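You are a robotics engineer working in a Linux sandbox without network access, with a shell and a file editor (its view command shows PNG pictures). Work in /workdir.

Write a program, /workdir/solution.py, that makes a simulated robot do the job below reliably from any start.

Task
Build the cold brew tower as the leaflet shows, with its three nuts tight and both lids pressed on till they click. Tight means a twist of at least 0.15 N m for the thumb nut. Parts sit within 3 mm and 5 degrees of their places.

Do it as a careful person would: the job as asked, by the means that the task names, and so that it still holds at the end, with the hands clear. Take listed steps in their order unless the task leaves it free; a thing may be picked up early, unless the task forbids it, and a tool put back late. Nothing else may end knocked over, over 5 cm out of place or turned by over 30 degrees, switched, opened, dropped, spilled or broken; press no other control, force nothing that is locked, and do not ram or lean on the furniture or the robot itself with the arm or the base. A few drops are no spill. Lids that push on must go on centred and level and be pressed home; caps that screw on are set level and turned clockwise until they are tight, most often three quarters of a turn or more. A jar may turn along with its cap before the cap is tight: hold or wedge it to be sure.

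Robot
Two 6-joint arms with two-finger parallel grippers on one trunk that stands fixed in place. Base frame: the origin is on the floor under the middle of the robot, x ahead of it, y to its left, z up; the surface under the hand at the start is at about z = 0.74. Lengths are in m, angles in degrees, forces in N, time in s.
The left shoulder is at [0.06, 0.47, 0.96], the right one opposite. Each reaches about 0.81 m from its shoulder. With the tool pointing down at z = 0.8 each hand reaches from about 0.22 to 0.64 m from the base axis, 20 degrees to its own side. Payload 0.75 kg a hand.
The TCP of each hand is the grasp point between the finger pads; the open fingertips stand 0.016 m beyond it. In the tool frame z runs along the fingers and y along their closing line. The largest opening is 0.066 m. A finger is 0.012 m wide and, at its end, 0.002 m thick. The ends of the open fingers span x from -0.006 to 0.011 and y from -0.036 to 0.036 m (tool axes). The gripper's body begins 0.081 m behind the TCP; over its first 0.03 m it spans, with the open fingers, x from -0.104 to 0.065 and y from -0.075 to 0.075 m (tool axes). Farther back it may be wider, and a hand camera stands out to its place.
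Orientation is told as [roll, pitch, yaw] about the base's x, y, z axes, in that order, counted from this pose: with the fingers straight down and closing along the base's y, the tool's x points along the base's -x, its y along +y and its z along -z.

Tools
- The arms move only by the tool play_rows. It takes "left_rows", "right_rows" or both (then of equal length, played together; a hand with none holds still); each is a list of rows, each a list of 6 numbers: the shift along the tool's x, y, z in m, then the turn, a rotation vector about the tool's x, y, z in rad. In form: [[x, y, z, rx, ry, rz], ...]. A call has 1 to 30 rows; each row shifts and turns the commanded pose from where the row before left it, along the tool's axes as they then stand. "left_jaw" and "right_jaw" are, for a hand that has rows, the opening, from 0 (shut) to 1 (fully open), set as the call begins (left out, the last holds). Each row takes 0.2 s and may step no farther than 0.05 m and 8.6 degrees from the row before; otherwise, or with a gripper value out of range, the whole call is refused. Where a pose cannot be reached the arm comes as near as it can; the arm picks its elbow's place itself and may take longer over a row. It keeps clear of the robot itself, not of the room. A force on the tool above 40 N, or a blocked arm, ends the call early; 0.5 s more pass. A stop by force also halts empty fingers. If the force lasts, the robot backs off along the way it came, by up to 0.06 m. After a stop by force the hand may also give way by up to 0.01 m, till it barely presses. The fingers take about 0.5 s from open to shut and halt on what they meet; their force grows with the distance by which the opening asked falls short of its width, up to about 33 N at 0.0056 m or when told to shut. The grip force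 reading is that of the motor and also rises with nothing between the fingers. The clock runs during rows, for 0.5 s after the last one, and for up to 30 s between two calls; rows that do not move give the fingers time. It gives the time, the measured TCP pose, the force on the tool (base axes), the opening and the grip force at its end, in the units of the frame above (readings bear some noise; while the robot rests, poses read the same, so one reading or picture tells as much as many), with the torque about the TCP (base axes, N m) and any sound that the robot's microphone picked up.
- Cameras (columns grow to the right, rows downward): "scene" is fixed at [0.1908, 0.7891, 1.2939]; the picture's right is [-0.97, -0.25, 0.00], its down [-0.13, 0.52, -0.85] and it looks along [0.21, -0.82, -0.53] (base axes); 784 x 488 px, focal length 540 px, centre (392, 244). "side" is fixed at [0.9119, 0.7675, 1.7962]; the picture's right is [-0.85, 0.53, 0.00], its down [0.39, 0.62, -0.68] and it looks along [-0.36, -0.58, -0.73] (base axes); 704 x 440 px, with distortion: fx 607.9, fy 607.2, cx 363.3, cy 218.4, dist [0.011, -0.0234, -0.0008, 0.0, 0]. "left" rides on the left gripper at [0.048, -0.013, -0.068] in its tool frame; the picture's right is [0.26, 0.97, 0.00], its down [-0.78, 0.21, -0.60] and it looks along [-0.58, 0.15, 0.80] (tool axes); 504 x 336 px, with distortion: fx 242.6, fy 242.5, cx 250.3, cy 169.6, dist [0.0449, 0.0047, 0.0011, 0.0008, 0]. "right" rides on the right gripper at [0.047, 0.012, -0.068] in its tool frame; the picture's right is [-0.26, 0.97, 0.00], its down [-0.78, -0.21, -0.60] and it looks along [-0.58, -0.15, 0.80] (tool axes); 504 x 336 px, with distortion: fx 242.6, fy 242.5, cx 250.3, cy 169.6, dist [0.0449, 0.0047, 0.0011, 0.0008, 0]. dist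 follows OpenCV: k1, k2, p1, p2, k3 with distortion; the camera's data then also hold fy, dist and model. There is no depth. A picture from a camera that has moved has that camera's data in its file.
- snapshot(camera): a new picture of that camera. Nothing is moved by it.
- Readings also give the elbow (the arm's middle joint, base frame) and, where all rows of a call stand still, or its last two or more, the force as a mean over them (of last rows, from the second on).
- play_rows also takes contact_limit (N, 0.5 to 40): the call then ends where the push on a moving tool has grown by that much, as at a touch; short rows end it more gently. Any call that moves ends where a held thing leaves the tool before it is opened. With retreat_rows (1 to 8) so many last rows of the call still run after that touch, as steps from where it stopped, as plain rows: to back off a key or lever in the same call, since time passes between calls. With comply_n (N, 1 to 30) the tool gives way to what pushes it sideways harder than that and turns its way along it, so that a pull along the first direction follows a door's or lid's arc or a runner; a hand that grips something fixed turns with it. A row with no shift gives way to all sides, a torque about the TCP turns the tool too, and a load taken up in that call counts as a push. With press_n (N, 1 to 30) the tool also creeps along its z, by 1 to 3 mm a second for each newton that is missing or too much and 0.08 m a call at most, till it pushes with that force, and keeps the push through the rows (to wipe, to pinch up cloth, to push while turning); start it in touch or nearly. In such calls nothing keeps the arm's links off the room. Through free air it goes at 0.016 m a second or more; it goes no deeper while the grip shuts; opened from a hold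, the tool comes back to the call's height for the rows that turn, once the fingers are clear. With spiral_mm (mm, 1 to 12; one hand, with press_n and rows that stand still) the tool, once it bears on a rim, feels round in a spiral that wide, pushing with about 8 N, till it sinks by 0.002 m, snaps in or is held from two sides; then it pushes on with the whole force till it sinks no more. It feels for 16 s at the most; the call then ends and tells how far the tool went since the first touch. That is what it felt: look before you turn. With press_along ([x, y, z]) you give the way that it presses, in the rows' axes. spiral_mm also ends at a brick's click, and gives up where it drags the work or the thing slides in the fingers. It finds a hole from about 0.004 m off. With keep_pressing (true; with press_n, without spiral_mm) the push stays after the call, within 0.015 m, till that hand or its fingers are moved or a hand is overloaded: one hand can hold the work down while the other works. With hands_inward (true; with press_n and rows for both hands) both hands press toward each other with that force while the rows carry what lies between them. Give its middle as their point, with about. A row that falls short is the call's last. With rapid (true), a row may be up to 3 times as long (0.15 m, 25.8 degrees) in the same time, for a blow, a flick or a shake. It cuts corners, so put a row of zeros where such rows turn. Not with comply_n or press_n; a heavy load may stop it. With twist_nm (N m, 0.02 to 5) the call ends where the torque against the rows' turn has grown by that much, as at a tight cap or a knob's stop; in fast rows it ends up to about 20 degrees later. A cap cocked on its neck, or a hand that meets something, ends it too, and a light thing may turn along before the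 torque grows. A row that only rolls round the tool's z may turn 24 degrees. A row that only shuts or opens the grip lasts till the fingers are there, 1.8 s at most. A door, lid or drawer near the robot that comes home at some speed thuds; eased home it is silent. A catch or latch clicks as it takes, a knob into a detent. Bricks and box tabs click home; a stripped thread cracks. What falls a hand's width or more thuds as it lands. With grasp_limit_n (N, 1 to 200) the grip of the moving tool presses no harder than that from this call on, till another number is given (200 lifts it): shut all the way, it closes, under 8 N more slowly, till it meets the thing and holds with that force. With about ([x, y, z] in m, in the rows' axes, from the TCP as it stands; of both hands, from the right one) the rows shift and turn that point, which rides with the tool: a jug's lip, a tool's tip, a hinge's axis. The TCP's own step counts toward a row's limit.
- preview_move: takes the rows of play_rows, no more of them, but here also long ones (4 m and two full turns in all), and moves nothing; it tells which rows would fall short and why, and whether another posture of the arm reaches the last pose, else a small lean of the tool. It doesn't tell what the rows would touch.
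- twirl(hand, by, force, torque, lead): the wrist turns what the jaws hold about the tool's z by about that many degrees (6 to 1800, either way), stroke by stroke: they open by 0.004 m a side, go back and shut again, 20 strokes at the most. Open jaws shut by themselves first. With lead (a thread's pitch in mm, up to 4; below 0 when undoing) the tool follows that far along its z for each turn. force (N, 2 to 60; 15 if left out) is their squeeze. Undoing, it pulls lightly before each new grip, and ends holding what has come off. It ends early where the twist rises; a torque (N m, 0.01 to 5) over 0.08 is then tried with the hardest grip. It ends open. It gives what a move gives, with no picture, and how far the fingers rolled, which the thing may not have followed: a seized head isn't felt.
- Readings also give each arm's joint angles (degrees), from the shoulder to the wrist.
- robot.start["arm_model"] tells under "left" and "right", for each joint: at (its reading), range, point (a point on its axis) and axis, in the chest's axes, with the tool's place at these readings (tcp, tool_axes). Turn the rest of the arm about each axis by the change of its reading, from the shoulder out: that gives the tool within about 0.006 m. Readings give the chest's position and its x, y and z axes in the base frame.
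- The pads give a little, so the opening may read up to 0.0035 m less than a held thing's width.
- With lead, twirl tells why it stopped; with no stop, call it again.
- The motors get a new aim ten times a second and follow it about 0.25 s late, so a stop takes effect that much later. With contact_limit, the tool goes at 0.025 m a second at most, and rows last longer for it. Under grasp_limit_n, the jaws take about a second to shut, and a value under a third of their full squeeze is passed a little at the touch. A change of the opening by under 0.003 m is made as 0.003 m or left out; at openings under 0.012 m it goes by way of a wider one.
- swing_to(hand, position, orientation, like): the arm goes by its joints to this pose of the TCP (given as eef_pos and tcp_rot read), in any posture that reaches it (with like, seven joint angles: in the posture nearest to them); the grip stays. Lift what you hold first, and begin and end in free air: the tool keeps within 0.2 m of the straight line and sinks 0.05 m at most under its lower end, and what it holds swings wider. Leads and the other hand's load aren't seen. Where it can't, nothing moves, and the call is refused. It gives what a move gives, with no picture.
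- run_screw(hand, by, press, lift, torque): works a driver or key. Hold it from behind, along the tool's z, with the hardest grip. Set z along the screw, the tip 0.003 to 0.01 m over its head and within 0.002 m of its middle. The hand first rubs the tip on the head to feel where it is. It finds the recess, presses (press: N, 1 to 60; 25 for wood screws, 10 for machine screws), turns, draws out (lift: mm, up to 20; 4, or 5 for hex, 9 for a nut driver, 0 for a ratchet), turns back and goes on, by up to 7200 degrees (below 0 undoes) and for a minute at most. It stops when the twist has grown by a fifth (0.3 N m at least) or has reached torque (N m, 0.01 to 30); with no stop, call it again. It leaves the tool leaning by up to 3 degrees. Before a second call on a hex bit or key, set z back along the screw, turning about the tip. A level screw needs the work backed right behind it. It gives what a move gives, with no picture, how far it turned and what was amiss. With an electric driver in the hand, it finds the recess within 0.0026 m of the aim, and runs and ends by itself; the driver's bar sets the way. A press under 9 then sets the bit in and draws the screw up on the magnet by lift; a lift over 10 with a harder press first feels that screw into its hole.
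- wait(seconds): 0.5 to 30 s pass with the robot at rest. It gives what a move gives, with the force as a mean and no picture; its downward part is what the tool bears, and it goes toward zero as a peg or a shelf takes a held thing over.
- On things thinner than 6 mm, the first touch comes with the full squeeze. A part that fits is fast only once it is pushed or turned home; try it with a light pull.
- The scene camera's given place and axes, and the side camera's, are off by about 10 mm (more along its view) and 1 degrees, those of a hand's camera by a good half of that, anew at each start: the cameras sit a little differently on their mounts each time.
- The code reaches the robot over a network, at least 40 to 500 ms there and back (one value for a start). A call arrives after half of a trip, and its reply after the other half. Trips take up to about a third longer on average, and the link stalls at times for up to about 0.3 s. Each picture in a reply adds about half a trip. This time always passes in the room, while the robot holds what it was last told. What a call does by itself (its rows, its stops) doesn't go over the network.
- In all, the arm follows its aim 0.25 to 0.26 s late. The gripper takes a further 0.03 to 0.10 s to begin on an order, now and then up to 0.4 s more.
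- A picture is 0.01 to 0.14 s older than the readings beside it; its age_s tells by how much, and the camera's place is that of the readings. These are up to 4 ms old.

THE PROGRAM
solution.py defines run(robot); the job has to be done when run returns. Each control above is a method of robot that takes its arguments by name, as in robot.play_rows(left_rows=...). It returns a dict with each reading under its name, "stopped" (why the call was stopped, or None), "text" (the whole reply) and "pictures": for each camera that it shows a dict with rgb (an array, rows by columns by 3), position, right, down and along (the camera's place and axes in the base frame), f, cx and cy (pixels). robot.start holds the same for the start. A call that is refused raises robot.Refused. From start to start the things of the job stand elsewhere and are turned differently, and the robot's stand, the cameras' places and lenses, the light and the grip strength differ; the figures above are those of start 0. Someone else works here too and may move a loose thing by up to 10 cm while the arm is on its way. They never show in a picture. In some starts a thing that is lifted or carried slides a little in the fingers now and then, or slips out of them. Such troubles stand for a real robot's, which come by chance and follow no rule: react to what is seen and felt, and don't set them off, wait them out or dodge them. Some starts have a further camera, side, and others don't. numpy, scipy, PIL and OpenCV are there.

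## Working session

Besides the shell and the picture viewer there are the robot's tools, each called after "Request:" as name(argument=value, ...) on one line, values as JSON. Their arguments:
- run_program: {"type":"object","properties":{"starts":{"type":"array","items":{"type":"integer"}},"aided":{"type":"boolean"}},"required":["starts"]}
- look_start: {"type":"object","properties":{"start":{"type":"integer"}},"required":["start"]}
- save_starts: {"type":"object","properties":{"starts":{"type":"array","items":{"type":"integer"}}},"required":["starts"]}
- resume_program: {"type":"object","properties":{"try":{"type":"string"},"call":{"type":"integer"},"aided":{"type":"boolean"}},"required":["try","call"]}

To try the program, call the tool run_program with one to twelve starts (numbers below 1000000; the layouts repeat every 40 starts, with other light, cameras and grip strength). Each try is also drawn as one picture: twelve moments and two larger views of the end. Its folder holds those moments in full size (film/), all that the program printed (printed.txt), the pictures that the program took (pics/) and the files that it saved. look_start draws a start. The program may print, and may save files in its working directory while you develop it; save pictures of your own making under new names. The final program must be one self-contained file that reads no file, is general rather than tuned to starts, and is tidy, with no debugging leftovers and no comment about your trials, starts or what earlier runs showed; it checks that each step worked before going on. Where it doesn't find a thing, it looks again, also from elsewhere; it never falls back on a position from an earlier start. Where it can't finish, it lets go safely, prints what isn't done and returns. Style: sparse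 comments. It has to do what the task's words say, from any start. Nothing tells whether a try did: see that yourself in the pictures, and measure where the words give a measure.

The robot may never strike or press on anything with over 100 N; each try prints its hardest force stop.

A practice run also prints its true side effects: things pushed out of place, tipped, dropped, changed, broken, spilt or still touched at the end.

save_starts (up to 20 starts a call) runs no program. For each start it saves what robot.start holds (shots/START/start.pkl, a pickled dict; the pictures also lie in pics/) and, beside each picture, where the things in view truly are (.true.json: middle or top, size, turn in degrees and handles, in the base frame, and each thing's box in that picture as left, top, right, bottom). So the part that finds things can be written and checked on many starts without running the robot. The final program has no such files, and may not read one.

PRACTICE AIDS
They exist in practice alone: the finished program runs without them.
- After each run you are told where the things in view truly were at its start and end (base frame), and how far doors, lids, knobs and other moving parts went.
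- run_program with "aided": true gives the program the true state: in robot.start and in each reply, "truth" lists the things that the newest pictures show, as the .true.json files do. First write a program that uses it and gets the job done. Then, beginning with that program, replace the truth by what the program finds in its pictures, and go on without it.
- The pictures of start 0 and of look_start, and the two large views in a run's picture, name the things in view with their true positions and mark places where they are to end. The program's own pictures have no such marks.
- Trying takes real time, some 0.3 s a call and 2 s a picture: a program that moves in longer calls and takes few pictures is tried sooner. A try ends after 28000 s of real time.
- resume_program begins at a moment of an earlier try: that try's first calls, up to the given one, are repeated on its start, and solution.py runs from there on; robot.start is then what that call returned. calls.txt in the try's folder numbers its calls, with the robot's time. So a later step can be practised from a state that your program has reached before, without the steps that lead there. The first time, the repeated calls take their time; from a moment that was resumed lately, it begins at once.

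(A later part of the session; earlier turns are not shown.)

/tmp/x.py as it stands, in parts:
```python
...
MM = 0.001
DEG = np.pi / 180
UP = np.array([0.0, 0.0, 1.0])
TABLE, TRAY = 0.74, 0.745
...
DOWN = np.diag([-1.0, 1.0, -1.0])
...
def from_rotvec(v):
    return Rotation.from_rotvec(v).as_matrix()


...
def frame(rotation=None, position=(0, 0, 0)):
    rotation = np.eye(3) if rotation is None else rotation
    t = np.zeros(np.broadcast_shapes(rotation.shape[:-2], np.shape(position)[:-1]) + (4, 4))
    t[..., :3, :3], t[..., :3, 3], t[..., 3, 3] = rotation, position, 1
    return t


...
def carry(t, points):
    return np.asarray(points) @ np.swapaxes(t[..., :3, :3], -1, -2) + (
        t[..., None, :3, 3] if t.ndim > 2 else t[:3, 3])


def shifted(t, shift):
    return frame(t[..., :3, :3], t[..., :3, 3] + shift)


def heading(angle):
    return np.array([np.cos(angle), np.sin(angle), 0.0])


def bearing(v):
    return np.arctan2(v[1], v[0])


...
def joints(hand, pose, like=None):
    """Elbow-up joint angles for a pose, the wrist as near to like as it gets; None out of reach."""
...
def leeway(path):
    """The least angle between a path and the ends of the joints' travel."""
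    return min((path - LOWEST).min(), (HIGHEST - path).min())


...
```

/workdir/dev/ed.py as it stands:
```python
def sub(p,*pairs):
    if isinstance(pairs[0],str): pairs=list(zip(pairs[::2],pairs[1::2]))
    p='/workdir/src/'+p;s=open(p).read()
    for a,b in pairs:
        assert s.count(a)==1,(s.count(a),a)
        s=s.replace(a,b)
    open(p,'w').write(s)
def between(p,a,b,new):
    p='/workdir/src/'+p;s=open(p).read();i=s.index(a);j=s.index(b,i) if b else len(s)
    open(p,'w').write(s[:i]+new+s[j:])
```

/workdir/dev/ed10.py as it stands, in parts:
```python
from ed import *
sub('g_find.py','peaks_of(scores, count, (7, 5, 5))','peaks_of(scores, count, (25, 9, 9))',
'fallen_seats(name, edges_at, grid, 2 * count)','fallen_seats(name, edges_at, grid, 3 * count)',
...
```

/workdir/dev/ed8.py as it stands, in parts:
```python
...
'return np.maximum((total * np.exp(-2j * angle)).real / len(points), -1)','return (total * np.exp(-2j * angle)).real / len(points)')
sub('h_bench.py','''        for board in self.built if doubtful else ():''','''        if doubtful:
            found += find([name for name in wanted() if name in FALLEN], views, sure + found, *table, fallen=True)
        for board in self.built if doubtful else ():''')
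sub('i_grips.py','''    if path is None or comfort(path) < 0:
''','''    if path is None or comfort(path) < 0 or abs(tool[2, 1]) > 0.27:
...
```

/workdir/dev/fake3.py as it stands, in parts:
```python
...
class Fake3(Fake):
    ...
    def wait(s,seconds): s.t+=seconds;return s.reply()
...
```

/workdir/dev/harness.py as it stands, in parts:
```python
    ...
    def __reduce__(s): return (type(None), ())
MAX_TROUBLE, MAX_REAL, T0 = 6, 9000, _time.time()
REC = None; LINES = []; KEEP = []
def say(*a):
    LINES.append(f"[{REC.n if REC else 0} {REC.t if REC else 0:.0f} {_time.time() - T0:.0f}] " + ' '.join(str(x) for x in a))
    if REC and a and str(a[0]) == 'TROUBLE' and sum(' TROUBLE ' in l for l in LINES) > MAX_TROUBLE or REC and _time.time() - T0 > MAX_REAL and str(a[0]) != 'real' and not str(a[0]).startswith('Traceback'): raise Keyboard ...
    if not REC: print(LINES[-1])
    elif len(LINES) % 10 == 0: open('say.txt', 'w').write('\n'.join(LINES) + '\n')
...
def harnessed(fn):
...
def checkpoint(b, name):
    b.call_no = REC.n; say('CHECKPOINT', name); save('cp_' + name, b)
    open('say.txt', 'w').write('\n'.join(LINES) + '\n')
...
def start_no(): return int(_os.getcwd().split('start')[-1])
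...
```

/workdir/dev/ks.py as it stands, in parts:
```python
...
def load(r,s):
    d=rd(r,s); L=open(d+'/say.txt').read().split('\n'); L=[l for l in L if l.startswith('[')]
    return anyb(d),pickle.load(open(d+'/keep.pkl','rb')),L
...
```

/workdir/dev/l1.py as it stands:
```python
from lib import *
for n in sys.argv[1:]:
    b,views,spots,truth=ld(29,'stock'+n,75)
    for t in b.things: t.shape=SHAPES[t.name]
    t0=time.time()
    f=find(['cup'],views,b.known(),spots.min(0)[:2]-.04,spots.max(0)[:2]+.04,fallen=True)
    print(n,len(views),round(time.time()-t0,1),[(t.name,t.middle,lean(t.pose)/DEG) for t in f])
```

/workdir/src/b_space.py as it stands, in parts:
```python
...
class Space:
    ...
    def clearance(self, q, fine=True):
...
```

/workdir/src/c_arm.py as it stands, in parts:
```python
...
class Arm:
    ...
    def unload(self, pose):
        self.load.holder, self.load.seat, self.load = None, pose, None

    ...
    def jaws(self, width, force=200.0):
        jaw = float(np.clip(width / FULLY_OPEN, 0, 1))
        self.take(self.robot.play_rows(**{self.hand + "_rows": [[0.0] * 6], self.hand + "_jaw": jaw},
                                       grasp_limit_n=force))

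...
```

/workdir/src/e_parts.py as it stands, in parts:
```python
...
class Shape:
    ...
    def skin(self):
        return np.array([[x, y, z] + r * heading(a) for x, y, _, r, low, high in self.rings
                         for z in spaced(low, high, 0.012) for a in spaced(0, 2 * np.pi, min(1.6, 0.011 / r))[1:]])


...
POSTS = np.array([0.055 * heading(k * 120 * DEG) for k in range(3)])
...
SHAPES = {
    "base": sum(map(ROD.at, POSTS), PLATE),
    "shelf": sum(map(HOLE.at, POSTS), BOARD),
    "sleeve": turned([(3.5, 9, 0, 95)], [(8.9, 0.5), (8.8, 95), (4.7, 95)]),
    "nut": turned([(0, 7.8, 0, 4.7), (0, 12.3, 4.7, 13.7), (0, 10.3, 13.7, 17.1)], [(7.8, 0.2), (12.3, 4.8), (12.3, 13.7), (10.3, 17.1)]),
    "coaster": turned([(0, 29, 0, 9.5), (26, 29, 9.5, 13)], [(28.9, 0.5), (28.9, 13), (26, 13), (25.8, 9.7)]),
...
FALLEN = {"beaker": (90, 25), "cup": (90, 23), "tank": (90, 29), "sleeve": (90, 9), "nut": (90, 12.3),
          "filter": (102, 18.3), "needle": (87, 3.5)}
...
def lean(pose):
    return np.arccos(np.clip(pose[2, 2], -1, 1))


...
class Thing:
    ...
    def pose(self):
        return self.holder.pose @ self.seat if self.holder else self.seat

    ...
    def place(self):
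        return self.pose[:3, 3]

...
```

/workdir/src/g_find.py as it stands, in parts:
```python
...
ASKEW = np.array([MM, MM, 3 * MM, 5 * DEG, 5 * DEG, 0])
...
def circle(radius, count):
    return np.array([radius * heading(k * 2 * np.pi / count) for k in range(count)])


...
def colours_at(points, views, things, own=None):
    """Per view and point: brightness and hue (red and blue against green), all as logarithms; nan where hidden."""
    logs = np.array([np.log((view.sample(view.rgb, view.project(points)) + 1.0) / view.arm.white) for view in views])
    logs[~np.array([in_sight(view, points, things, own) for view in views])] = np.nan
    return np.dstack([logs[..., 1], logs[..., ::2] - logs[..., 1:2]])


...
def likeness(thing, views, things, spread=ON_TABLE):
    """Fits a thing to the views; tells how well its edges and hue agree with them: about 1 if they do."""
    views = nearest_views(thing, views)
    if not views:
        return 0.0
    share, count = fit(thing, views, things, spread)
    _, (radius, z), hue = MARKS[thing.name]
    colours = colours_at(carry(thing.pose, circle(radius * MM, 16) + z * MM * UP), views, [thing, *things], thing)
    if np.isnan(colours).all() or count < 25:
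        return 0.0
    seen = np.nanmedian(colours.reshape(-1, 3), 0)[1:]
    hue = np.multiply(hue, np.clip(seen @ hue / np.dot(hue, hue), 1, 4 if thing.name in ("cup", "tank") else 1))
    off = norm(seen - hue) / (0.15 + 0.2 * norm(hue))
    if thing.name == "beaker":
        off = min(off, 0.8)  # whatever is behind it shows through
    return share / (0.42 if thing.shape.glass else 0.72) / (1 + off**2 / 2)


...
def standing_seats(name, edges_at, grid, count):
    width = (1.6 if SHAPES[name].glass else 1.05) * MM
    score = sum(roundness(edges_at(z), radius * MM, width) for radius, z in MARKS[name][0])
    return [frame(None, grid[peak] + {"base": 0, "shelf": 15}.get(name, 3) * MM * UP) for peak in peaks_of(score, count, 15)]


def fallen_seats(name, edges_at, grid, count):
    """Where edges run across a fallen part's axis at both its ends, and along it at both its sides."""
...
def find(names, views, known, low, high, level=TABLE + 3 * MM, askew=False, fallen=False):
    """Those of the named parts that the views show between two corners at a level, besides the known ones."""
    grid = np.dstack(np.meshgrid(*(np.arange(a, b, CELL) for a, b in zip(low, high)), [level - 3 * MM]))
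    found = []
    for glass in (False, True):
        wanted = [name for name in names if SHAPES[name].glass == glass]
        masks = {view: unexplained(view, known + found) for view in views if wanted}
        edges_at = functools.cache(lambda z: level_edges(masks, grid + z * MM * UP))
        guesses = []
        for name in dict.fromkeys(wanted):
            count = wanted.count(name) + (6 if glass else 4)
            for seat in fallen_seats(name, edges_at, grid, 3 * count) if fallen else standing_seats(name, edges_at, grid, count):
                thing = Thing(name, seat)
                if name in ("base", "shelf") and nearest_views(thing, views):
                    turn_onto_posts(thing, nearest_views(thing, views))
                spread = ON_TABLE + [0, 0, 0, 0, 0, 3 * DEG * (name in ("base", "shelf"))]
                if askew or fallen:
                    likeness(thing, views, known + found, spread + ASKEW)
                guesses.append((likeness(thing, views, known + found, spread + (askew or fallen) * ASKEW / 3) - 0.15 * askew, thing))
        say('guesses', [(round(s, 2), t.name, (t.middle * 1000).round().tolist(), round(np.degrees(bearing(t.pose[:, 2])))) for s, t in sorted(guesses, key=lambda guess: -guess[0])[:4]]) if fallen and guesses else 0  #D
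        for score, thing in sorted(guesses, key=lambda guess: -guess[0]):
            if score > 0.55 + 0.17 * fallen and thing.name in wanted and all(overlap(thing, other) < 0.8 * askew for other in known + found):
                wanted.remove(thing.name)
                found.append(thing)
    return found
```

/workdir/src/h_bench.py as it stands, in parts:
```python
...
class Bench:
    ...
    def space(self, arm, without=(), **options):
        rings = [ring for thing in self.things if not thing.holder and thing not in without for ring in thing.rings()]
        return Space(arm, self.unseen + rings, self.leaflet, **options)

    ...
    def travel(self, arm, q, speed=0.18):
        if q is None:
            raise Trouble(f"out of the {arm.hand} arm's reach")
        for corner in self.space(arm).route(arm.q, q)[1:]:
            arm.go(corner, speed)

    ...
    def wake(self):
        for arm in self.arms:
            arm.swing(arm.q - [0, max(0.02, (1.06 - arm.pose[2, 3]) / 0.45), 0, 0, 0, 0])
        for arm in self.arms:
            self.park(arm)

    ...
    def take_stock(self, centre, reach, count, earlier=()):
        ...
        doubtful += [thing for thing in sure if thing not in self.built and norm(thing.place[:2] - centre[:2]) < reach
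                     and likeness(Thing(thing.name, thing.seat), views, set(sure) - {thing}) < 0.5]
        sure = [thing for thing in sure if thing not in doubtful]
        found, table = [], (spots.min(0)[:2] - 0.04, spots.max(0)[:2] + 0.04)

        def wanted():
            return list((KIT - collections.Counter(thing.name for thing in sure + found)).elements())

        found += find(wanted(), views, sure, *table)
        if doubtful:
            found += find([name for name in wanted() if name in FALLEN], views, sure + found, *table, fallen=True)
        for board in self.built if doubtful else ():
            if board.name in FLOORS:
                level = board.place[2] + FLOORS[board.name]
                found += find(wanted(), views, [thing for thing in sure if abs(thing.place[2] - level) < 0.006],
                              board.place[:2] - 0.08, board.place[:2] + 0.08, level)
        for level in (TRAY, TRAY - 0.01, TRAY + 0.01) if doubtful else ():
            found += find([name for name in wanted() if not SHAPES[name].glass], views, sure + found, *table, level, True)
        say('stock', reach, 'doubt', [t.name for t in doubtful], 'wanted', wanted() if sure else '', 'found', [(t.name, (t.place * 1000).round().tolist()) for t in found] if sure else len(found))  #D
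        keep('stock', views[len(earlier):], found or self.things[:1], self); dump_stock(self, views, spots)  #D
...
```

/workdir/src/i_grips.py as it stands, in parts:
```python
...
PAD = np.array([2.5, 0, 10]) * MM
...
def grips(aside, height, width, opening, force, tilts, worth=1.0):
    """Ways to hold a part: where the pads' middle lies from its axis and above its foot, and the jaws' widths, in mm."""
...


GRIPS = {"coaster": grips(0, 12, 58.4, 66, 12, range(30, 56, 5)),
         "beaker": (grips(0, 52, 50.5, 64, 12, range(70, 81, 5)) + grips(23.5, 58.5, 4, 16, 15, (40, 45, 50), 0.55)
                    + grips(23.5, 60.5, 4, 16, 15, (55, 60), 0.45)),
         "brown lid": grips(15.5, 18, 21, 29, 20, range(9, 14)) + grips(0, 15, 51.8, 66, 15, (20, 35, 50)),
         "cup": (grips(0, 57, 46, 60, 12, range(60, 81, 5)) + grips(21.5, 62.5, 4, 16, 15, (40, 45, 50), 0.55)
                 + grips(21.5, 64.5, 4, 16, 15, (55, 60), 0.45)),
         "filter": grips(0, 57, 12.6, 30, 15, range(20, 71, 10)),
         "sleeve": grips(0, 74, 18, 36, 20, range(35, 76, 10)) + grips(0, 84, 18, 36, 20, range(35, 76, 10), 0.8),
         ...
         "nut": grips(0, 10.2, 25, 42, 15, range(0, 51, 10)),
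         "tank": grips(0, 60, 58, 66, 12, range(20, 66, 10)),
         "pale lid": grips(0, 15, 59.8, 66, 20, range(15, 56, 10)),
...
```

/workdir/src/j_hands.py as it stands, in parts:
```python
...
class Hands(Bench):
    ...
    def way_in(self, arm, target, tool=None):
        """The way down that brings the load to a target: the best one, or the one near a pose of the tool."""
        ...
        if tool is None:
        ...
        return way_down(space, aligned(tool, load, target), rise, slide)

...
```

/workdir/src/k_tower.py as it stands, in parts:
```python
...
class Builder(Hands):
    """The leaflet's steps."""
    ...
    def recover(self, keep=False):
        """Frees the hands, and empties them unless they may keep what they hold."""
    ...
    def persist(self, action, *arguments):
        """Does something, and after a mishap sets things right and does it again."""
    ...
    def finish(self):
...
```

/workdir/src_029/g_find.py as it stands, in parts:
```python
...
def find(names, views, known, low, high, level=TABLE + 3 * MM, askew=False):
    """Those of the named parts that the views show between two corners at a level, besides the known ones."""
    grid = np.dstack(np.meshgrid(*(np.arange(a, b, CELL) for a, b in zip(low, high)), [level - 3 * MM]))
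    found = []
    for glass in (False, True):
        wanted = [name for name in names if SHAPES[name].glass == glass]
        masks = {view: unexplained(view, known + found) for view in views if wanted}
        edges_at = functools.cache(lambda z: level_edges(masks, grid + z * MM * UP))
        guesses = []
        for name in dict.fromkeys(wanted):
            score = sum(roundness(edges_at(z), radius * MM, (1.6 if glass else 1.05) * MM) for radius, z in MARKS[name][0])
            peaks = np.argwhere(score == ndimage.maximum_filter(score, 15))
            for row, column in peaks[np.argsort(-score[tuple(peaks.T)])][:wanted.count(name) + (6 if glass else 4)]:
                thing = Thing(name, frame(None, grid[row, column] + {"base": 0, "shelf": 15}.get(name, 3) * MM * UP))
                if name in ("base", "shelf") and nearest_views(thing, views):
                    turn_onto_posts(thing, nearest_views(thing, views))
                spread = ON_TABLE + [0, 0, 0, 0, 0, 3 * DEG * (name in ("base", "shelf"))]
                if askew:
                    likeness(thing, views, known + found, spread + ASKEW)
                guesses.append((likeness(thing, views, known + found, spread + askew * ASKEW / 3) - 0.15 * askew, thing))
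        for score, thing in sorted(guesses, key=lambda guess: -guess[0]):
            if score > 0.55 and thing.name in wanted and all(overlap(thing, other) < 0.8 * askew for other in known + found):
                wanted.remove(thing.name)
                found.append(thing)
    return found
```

```bash
cd /workdir/dev; cat > ed11.py <<'EOF'
from ed import *
sub('g_find.py',
'''            for seat in fallen_seats(name, edges_at, grid, 3 * count) if fallen else standing_seats(name, edges_at, grid, count):
''','''            seats = standing_seats(name, edges_at, grid, count)
            if fallen and name == "nut":
                seats += [seat @ frame(DOWN, SHAPES[name].height * UP) for seat in seats]
            if fallen and name in FALLEN:
                seats += fallen_seats(name, edges_at, grid, 3 * count)
            for seat in seats:
''',
'''                if askew or fallen:
                    likeness(thing, views, known + found, spread + ASKEW)
                guesses.append((likeness(thing, views, known + found, spread + (askew or fallen) * ASKEW / 3) - 0.15 * askew, thing))
''','''                odd = askew or thing.fallen
                if odd:
                    likeness(thing, views, known + found, spread + ASKEW)
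                guesses.append((likeness(thing, views, known + found, spread + odd * ASKEW / 3) - 0.15 * odd, thing))
''',
'score > 0.55 + 0.17 * fallen and','score > 0.55 and',
"round(np.degrees(bearing(t.pose[:, 2])))) for s, t in","round(np.degrees(lean(t.pose))), round(np.degrees(bearing(t.pose[:, 2])))) for s, t in")
sub('h_bench.py','''        found += find(wanted(), views, sure, *table)
        if doubtful:
            found += find([name for name in wanted() if name in FALLEN], views, sure + found, *table, fallen=True)
''','''        found += find(wanted(), views, sure, *table, fallen=bool(doubtful))
''')
sub('i_grips.py','grips(0, 52, 50.5, 64, 12, range(70, 81, 5)) + grips(23.5','grips(0, 46, 50.5, 64, 12, range(70, 81, 5)) + grips(0, 52, 50.5, 64, 12, (70, 80), 0.8)\n                    + grips(23.5',
' 0.55)\n                    + grips(23.5, 60.5',' 0.55) + grips(23.5, 60.5',
'grips(0, 57, 46, 60, 12, range(60, 81, 5)) + grips(21.5','grips(0, 48, 46, 60, 12, range(65, 81, 5)) + grips(0, 57, 46, 60, 12, (60, 70, 80), 0.8)\n                 + grips(21.5',
' 0.55)\n                 + grips(21.5, 64.5',' 0.55) + grips(21.5, 64.5',
'grips(0, 60, 58, 66, 12, range(20, 66, 10))','grips(0, 54, 58, 66, 12, range(20, 66, 10))')
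EOF
python3 ed11.py; sed -n 12,32p ../src/i_grips.py; ls ../src; cat > drop.py <<'EOF'
MAX_TROUBLE, MAX_REAL = 14, 1700
HEIGHTS = {'beaker': 25.6, 'cup': 102.7, 'tank': 210, 'sleeve': 20, 'nut': 231.5, 'filter': 125.7, 'needle': 215.7, 'brown lid': 77.6, 'pale lid': 274, 'shelf': 115}
PLANS = [['beaker', 'nut', 'sleeve'], ['cup', 'filter', 'nut'], ['tank', 'needle', 'sleeve'], ['sleeve', 'beaker', 'nut'], ['nut', 'cup', 'brown lid'], ['filter', 'tank', 'pale lid'],
         ['needle', 'beaker', 'filter'], ['beaker', 'sleeve', 'brown lid'], ['sleeve', 'cup', 'needle'], ['nut', 'tank', 'nut'], ['pale lid', 'filter', 'beaker'], ['brown lid', 'needle', 'shelf']]
def drops(robot):
    b = Builder(robot); s = start_no(); rng = np.random.default_rng(s)
    b.wake(); b.persist(b.calibrate); b.persist(b.prepare); b.persist(b.stand)
    for k, name in enumerate(PLANS[s % 12]):
        target = b.built[0].pose @ frame(None, HEIGHTS[name] * MM * UP + POSTS[0] * (name in ('sleeve', 'nut')))
        say('=====', name)
        try:
            arm = b.persist(b.fetch, name, target); load = arm.load
            lift, tilt = rng.uniform(0, 0.1), rng.uniform(10, 45) * DEG
            for _ in range(30):
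                c = carry(arm.pose, PAD)
                goal = shifted(frame(from_rotvec(tilt * heading(rng.uniform(0, 7)))) @ shifted(arm.pose, -c), c + lift * UP)
                q = joints(arm.hand, goal, arm.q)
                if q is not None and leeway(q) > 0 and b.space(arm).clearance(q) > 0.02: b.travel(arm, q); break
            say('DROP FROM', load.place * 1000, round(np.degrees(lean(load.pose))))
            load.astray = True; arm.unload(frame(None, [*load.place[:2], TABLE])); arm.jaws(0.066); arm.wait(2)
            b.recover(); checkpoint(b, str(k))
            if name in ('sleeve', 'nut', 'shelf'):
                b.loose = lambda n: [load]
            try: arm = b.persist(b.fetch, name, target)
            finally: b.__dict__.pop('loose', None)
            say('RECOVERED', name, round(b.way_in(arm, target).mark, 2)); b.persist(b.recover); b.persist(b.inspect, load)
            say('RESULT', name, load.place * 1000, round(np.degrees(lean(load.pose))))
        except Trouble as e:
            say('FAILED', name, e); b.finish()
    b.finish()
run = harnessed(drops)
EOF
sed -i 's/MAX_TROUBLE, MAX_REAL, T0 = 6, 9000/MAX_TROUBLE, MAX_REAL, T0 = 8, 11000/' harness.py
OMP_NUM_THREADS=1 timeout 500 python3 fake3.py 29 78 0 2>&1 | cut -c1-170 | grep -v viewpoints | tail -70
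```

```text
    return [Grip(side * MM, height * MM, width * MM, opening * MM, force, np.radians(tilts), worth) for side in {aside, -aside}]


GRIPS = {"coaster": grips(0, 12, 58.4, 66, 12, range(30, 56, 5)),
         "beaker": (grips(0, 46, 50.5, 64, 12, range(70, 81, 5)) + grips(0, 52, 50.5, 64, 12, (70, 80), 0.8)
                    + grips(23.5, 58.5, 4, 16, 15, (40, 45, 50), 0.55) + grips(23.5, 60.5, 4, 16, 15, (55, 60), 0.45)),
         "brown lid": grips(15.5, 18, 21, 29, 20, range(9, 14)) + grips(0, 15, 51.8, 66, 15, (20, 35, 50)),
         "cup": (grips(0, 48, 46, 60, 12, range(65, 81, 5)) + grips(0, 57, 46, 60, 12, (60, 70, 80), 0.8)
                 + grips(21.5, 62.5, 4, 16, 15, (40, 45, 50), 0.55) + grips(21.5, 64.5, 4, 16, 15, (55, 60), 0.45)),
         "filter": grips(0, 57, 12.6, 30, 15, range(20, 71, 10)),
         "sleeve": grips(0, 74, 18, 36, 20, range(35, 76, 10)) + grips(0, 84, 18, 36, 20, range(35, 76, 10), 0.8),
         "shelf": (grips(42, 1.5, 52, 66, 200, (5, 10, 15, 22, 28)) + grips(42, 4, 52, 66, 200, (3, 35), 0.75)
                   + grips(42, 8.5, 52, 66, 200, (5, 20, 35), 0.4)),
         "nut": grips(0, 10.2, 25, 42, 15, range(0, 51, 10)),
         "tank": grips(0, 54, 58, 66, 12, range(20, 66, 10)),
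         "pale lid": grips(0, 15, 59.8, 66, 20, range(15, 56, 10)),
         "needle": grips(0, 86, 16, 34, 15, range(20, 71, 10))}


def grips_for(thing):
    usual = GRIPS[thing.name]
a_kin.py
b_space.py
c_arm.py
d_view.py
e_parts.py
f_fit.py
g_find.py
h_bench.py
i_grips.py
j_hands.py
k_tower.py
[120 8 1] stand [460.74 -84.96 737.24] -52.8 to [355.   -70.   737.24]
[120 8 2] slide [np.float64(1.2), np.float64(1.25)]
[150 73 4] stand [355.   -70.   737.24] 0.0 to [355.   -70.   737.24]
[158 88 7] plan coaster right 0.76 (0.0, 30, 0.012, array([ 46.,  37., 101., -25.,  64., 145.]))
[169 104 7] bring 0.76 [[36.0, 24.0, 71.0, 30.0, 87.0, -96.0], [36.0, 42.0, 88.0, 36.0, 58.0, -115.0]]
[218 201 18] plan beaker right 1.3 (0.0, 75, 0.046, array([ 35.,  49., 102.,  44., -53., -20.]))
[227 212 18] bring 1.3 [[45.0, -1.0, 125.0, -49.0, -27.0, 40.0], [45.0, 38.0, 128.0, -23.0, -62.0, 5.0]]
[273 292 30] plan brown lid right 0.77 (0.0155, 11, 0.018, array([ 21.,  25., 118., -11.,  46., 143.]))
[282 303 30] bring 0.76 [[55.0, 20.0, 72.0, 1.0, 77.0, -6.0], [55.0, 30.0, 91.0, 2.0, 49.0, -7.0]]
[327 380 39] press right 0.52 13
[345 417 42] plan sleeve left 1.19 (0.0, 55, 0.074, array([-47.,  58.,  57.,  64.,  51., -96.]))
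[354 428 42] bring 1.19 [[-45.0, 35.0, 53.0, -47.0, 60.0, 63.0], [-45.0, 49.0, 73.0, -71.0, 42.0, 100.0]]
[398 502 49] plan sleeve left 1.2 (0.0, 55, 0.074, array([ -45.,   57.,   59.,   63.,   59., -102.]))
[407 513 49] bring 1.2 [[-44.0, 37.0, 49.0, -55.0, 91.0, 86.0], [-44.0, 50.0, 70.0, -60.0, 72.0, 115.0]]
[450 587 60] plan sleeve left 1.19 (0.0, 65, 0.074, array([ -44.,   56.,   68.,   77.,   63., -118.]))
[459 599 61] bring 1.19 [[-81.0, 40.0, 50.0, 62.0, 65.0, -78.0], [-81.0, 56.0, 66.0, 80.0, 55.0, -112.0]]
[499 664 75] plan shelf left 0.65 (-0.042, 35, 0.004, array([-28.,  38., 102., -45.,  54., 128.]))
[508 679 76] bring 0.86 [[-52.0, 38.0, 51.0, -34.0, 81.0, 76.0], [-52.0, 44.0, 67.0, -38.0, 64.0, 89.0]]
[547 740 85] plan cup right 1.11 (0.0, 70, 0.048, array([ 34.,  61.,  68., -68.,  85., 130.]))
[556 750 85] bring 1.24 [[42.0, -0.0, 120.0, -76.0, -29.0, 63.0], [42.0, 21.0, 128.0, -42.0, -44.0, 22.0]]
[600 816 93] plan filter right 1.28 (0.0, 20, 0.057, array([ 22.,  41.,  79., -12.,  76., 147.]))
[609 826 93] bring 1.28 [[53.0, 14.0, 75.0, 3.0, 71.0, -8.0], [53.0, 18.0, 93.0, 3.0, 49.0, -9.0]]
[660 913 104] plan sleeve left 1.23 (0.0, 45, 0.074, array([ -36.,   55.,   57.,   48.,   70., -103.]))
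[669 924 104] bring 1.23 [[-53.0, 31.0, 55.0, -17.0, 52.0, 24.0], [-53.0, 34.0, 74.0, -26.0, 32.0, 36.0]]
[708 990 110] plan sleeve left 1.25 (0.0, 35, 0.074, array([ -29.,   54.,   56.,   37.,   74., -101.]))
[717 1001 110] bring 1.25 [[-62.0, 17.0, 73.0, 1.0, 56.0, -2.0], [-62.0, 21.0, 91.0, 2.0, 33.0, -3.0]]
[756 1067 117] plan sleeve left 1.24 (0.0, 45, 0.074, array([ -27.,   57.,   53.,   45.,   82., -111.]))
[766 1084 117] bring 1.24 [[-64.0, 30.0, 56.0, -8.0, 49.0, 11.0], [-64.0, 33.0, 75.0, -12.0, 28.0, 17.0]]
[804 1145 125] plan shelf left 1.28 (0.042, 22, 0.0015, array([-23.,  40.,  92., -16.,  65., 147.]))
[815 1162 125] bring 1.34 [[-60.0, 38.0, 48.0, 8.0, 74.0, -21.0], [-60.0, 38.0, 54.0, 8.0, 68.0, -22.0]]
[850 1212 132] plan nut left 0.71 (0.0, 40, 0.0102, array([-40.,  58.,  64., -43.,  70., 116.]))
[859 1223 132] bring 0.97 [[-57.0, 33.0, 62.0, 0.0, 46.0, -0.0], [-57.0, 33.0, 64.0, 0.0, 43.0, -0.0]]
[886 1265 135] start thread 45
[899 1291 139] screw right 0 205 hold 0.07
[965 1436 143] plan nut left 1.17 (0.0, 10, 0.0102, array([-38.,  57.,  55.,   0.,  58.,  -2.]))
[974 1447 143] bring 1.16 [[-62.0, 38.0, 42.0, 0.0, 90.0, -2.0], [-62.0, 37.0, 49.0, 0.0, 84.0, -2.0]]
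[1000 1485 147] start thread 45
[1012 1509 151] screw right 0 205 hold 0.07
[1078 1658 155] plan nut left 0.99 (0.0, 40, 0.0102, array([ -33.,   58.,   64.,   35.,   82., -130.]))
[1088 1676 155] bring 0.98 [[-66.0, 33.0, 59.0, 3.0, 48.0, -5.0], [-66.0, 33.0, 63.0, 3.0, 43.0, -5.0]]
[1108 1704 157] start thread 45
[1121 1730 161] screw right 0 205 hold 0.07
[1189 1883 165] plan tank right 1.35 (0.0, 20, 0.054, array([-3., 39., 82.,  2., 38., -4.]))
[1199 1897 165] bring 1.35 [[54.0, 14.0, 74.0, 0.0, 72.0, -0.0], [54.0, 14.0, 83.0, 0.0, 63.0, -1.0]]
[1237 1954 169] plan pale lid right 0.54 (0.0, 15, 0.015, array([  -2.,   26.,  117.,   15.,   48., -144.]))
[1246 1965 169] bring 0.53 [[54.0, 18.0, 68.0, 0.0, 80.0, -0.0], [54.0, 18.0, 72.0, 0.0, 75.0, -0.0]]
[1277 2017 175] press right 1.29 0
[1294 2050 178] plan needle right 0.53 (0.0, 20, 0.086, array([  1.,  16., 117.,  -1.,  27.,   2.]))
[1303 2061 178] bring 0.52 [[54.0, 17.0, 54.0, 0.0, 89.0, -0.0], [54.0, 14.0, 76.0, 0.0, 70.0, -0.0]]
end 181.305919764
```

```bash
cd /workdir/dev; cat > ed12.py <<'EOF'
from ed import *
sub('g_find.py',
'''    colours = colours_at(carry(thing.pose, circle(radius * MM, 16) + z * MM * UP), views, [thing, *things], thing)
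''','''    probes, skin = circle(radius * MM, 16) + z * MM * UP, thing.shape.skin
    if thing.fallen:
        probes = np.vstack([probes, skin[np.abs(skin[:, 2] - z * MM) < 0.013]])
    colours = colours_at(carry(thing.pose, probes), views, [thing, *things], thing)
''')
EOF
python3 ed12.py; OMP_NUM_THREADS=1 python3 l1.py 675; ./mk.sh drop.py
```

```text
[0 0 13] guesses [(np.float64(0.79), 'cup', [660.0, -451.0, 760.0], 89, -72), (np.float64(0.27), 'cup', [678.0, -498.0, 759.0], 91, 110), (np.float64(0.23), 'cup', [686.0, -542.0, 775.0], 0, 0), (np.float64(0.22), 'cup', [660.0, -193.0, 776.0], 0, 0)]
675 7 12.6 [('cup', array([ 0.66, -0.45,  0.76]), np.float64(89.09594598225165))]
```

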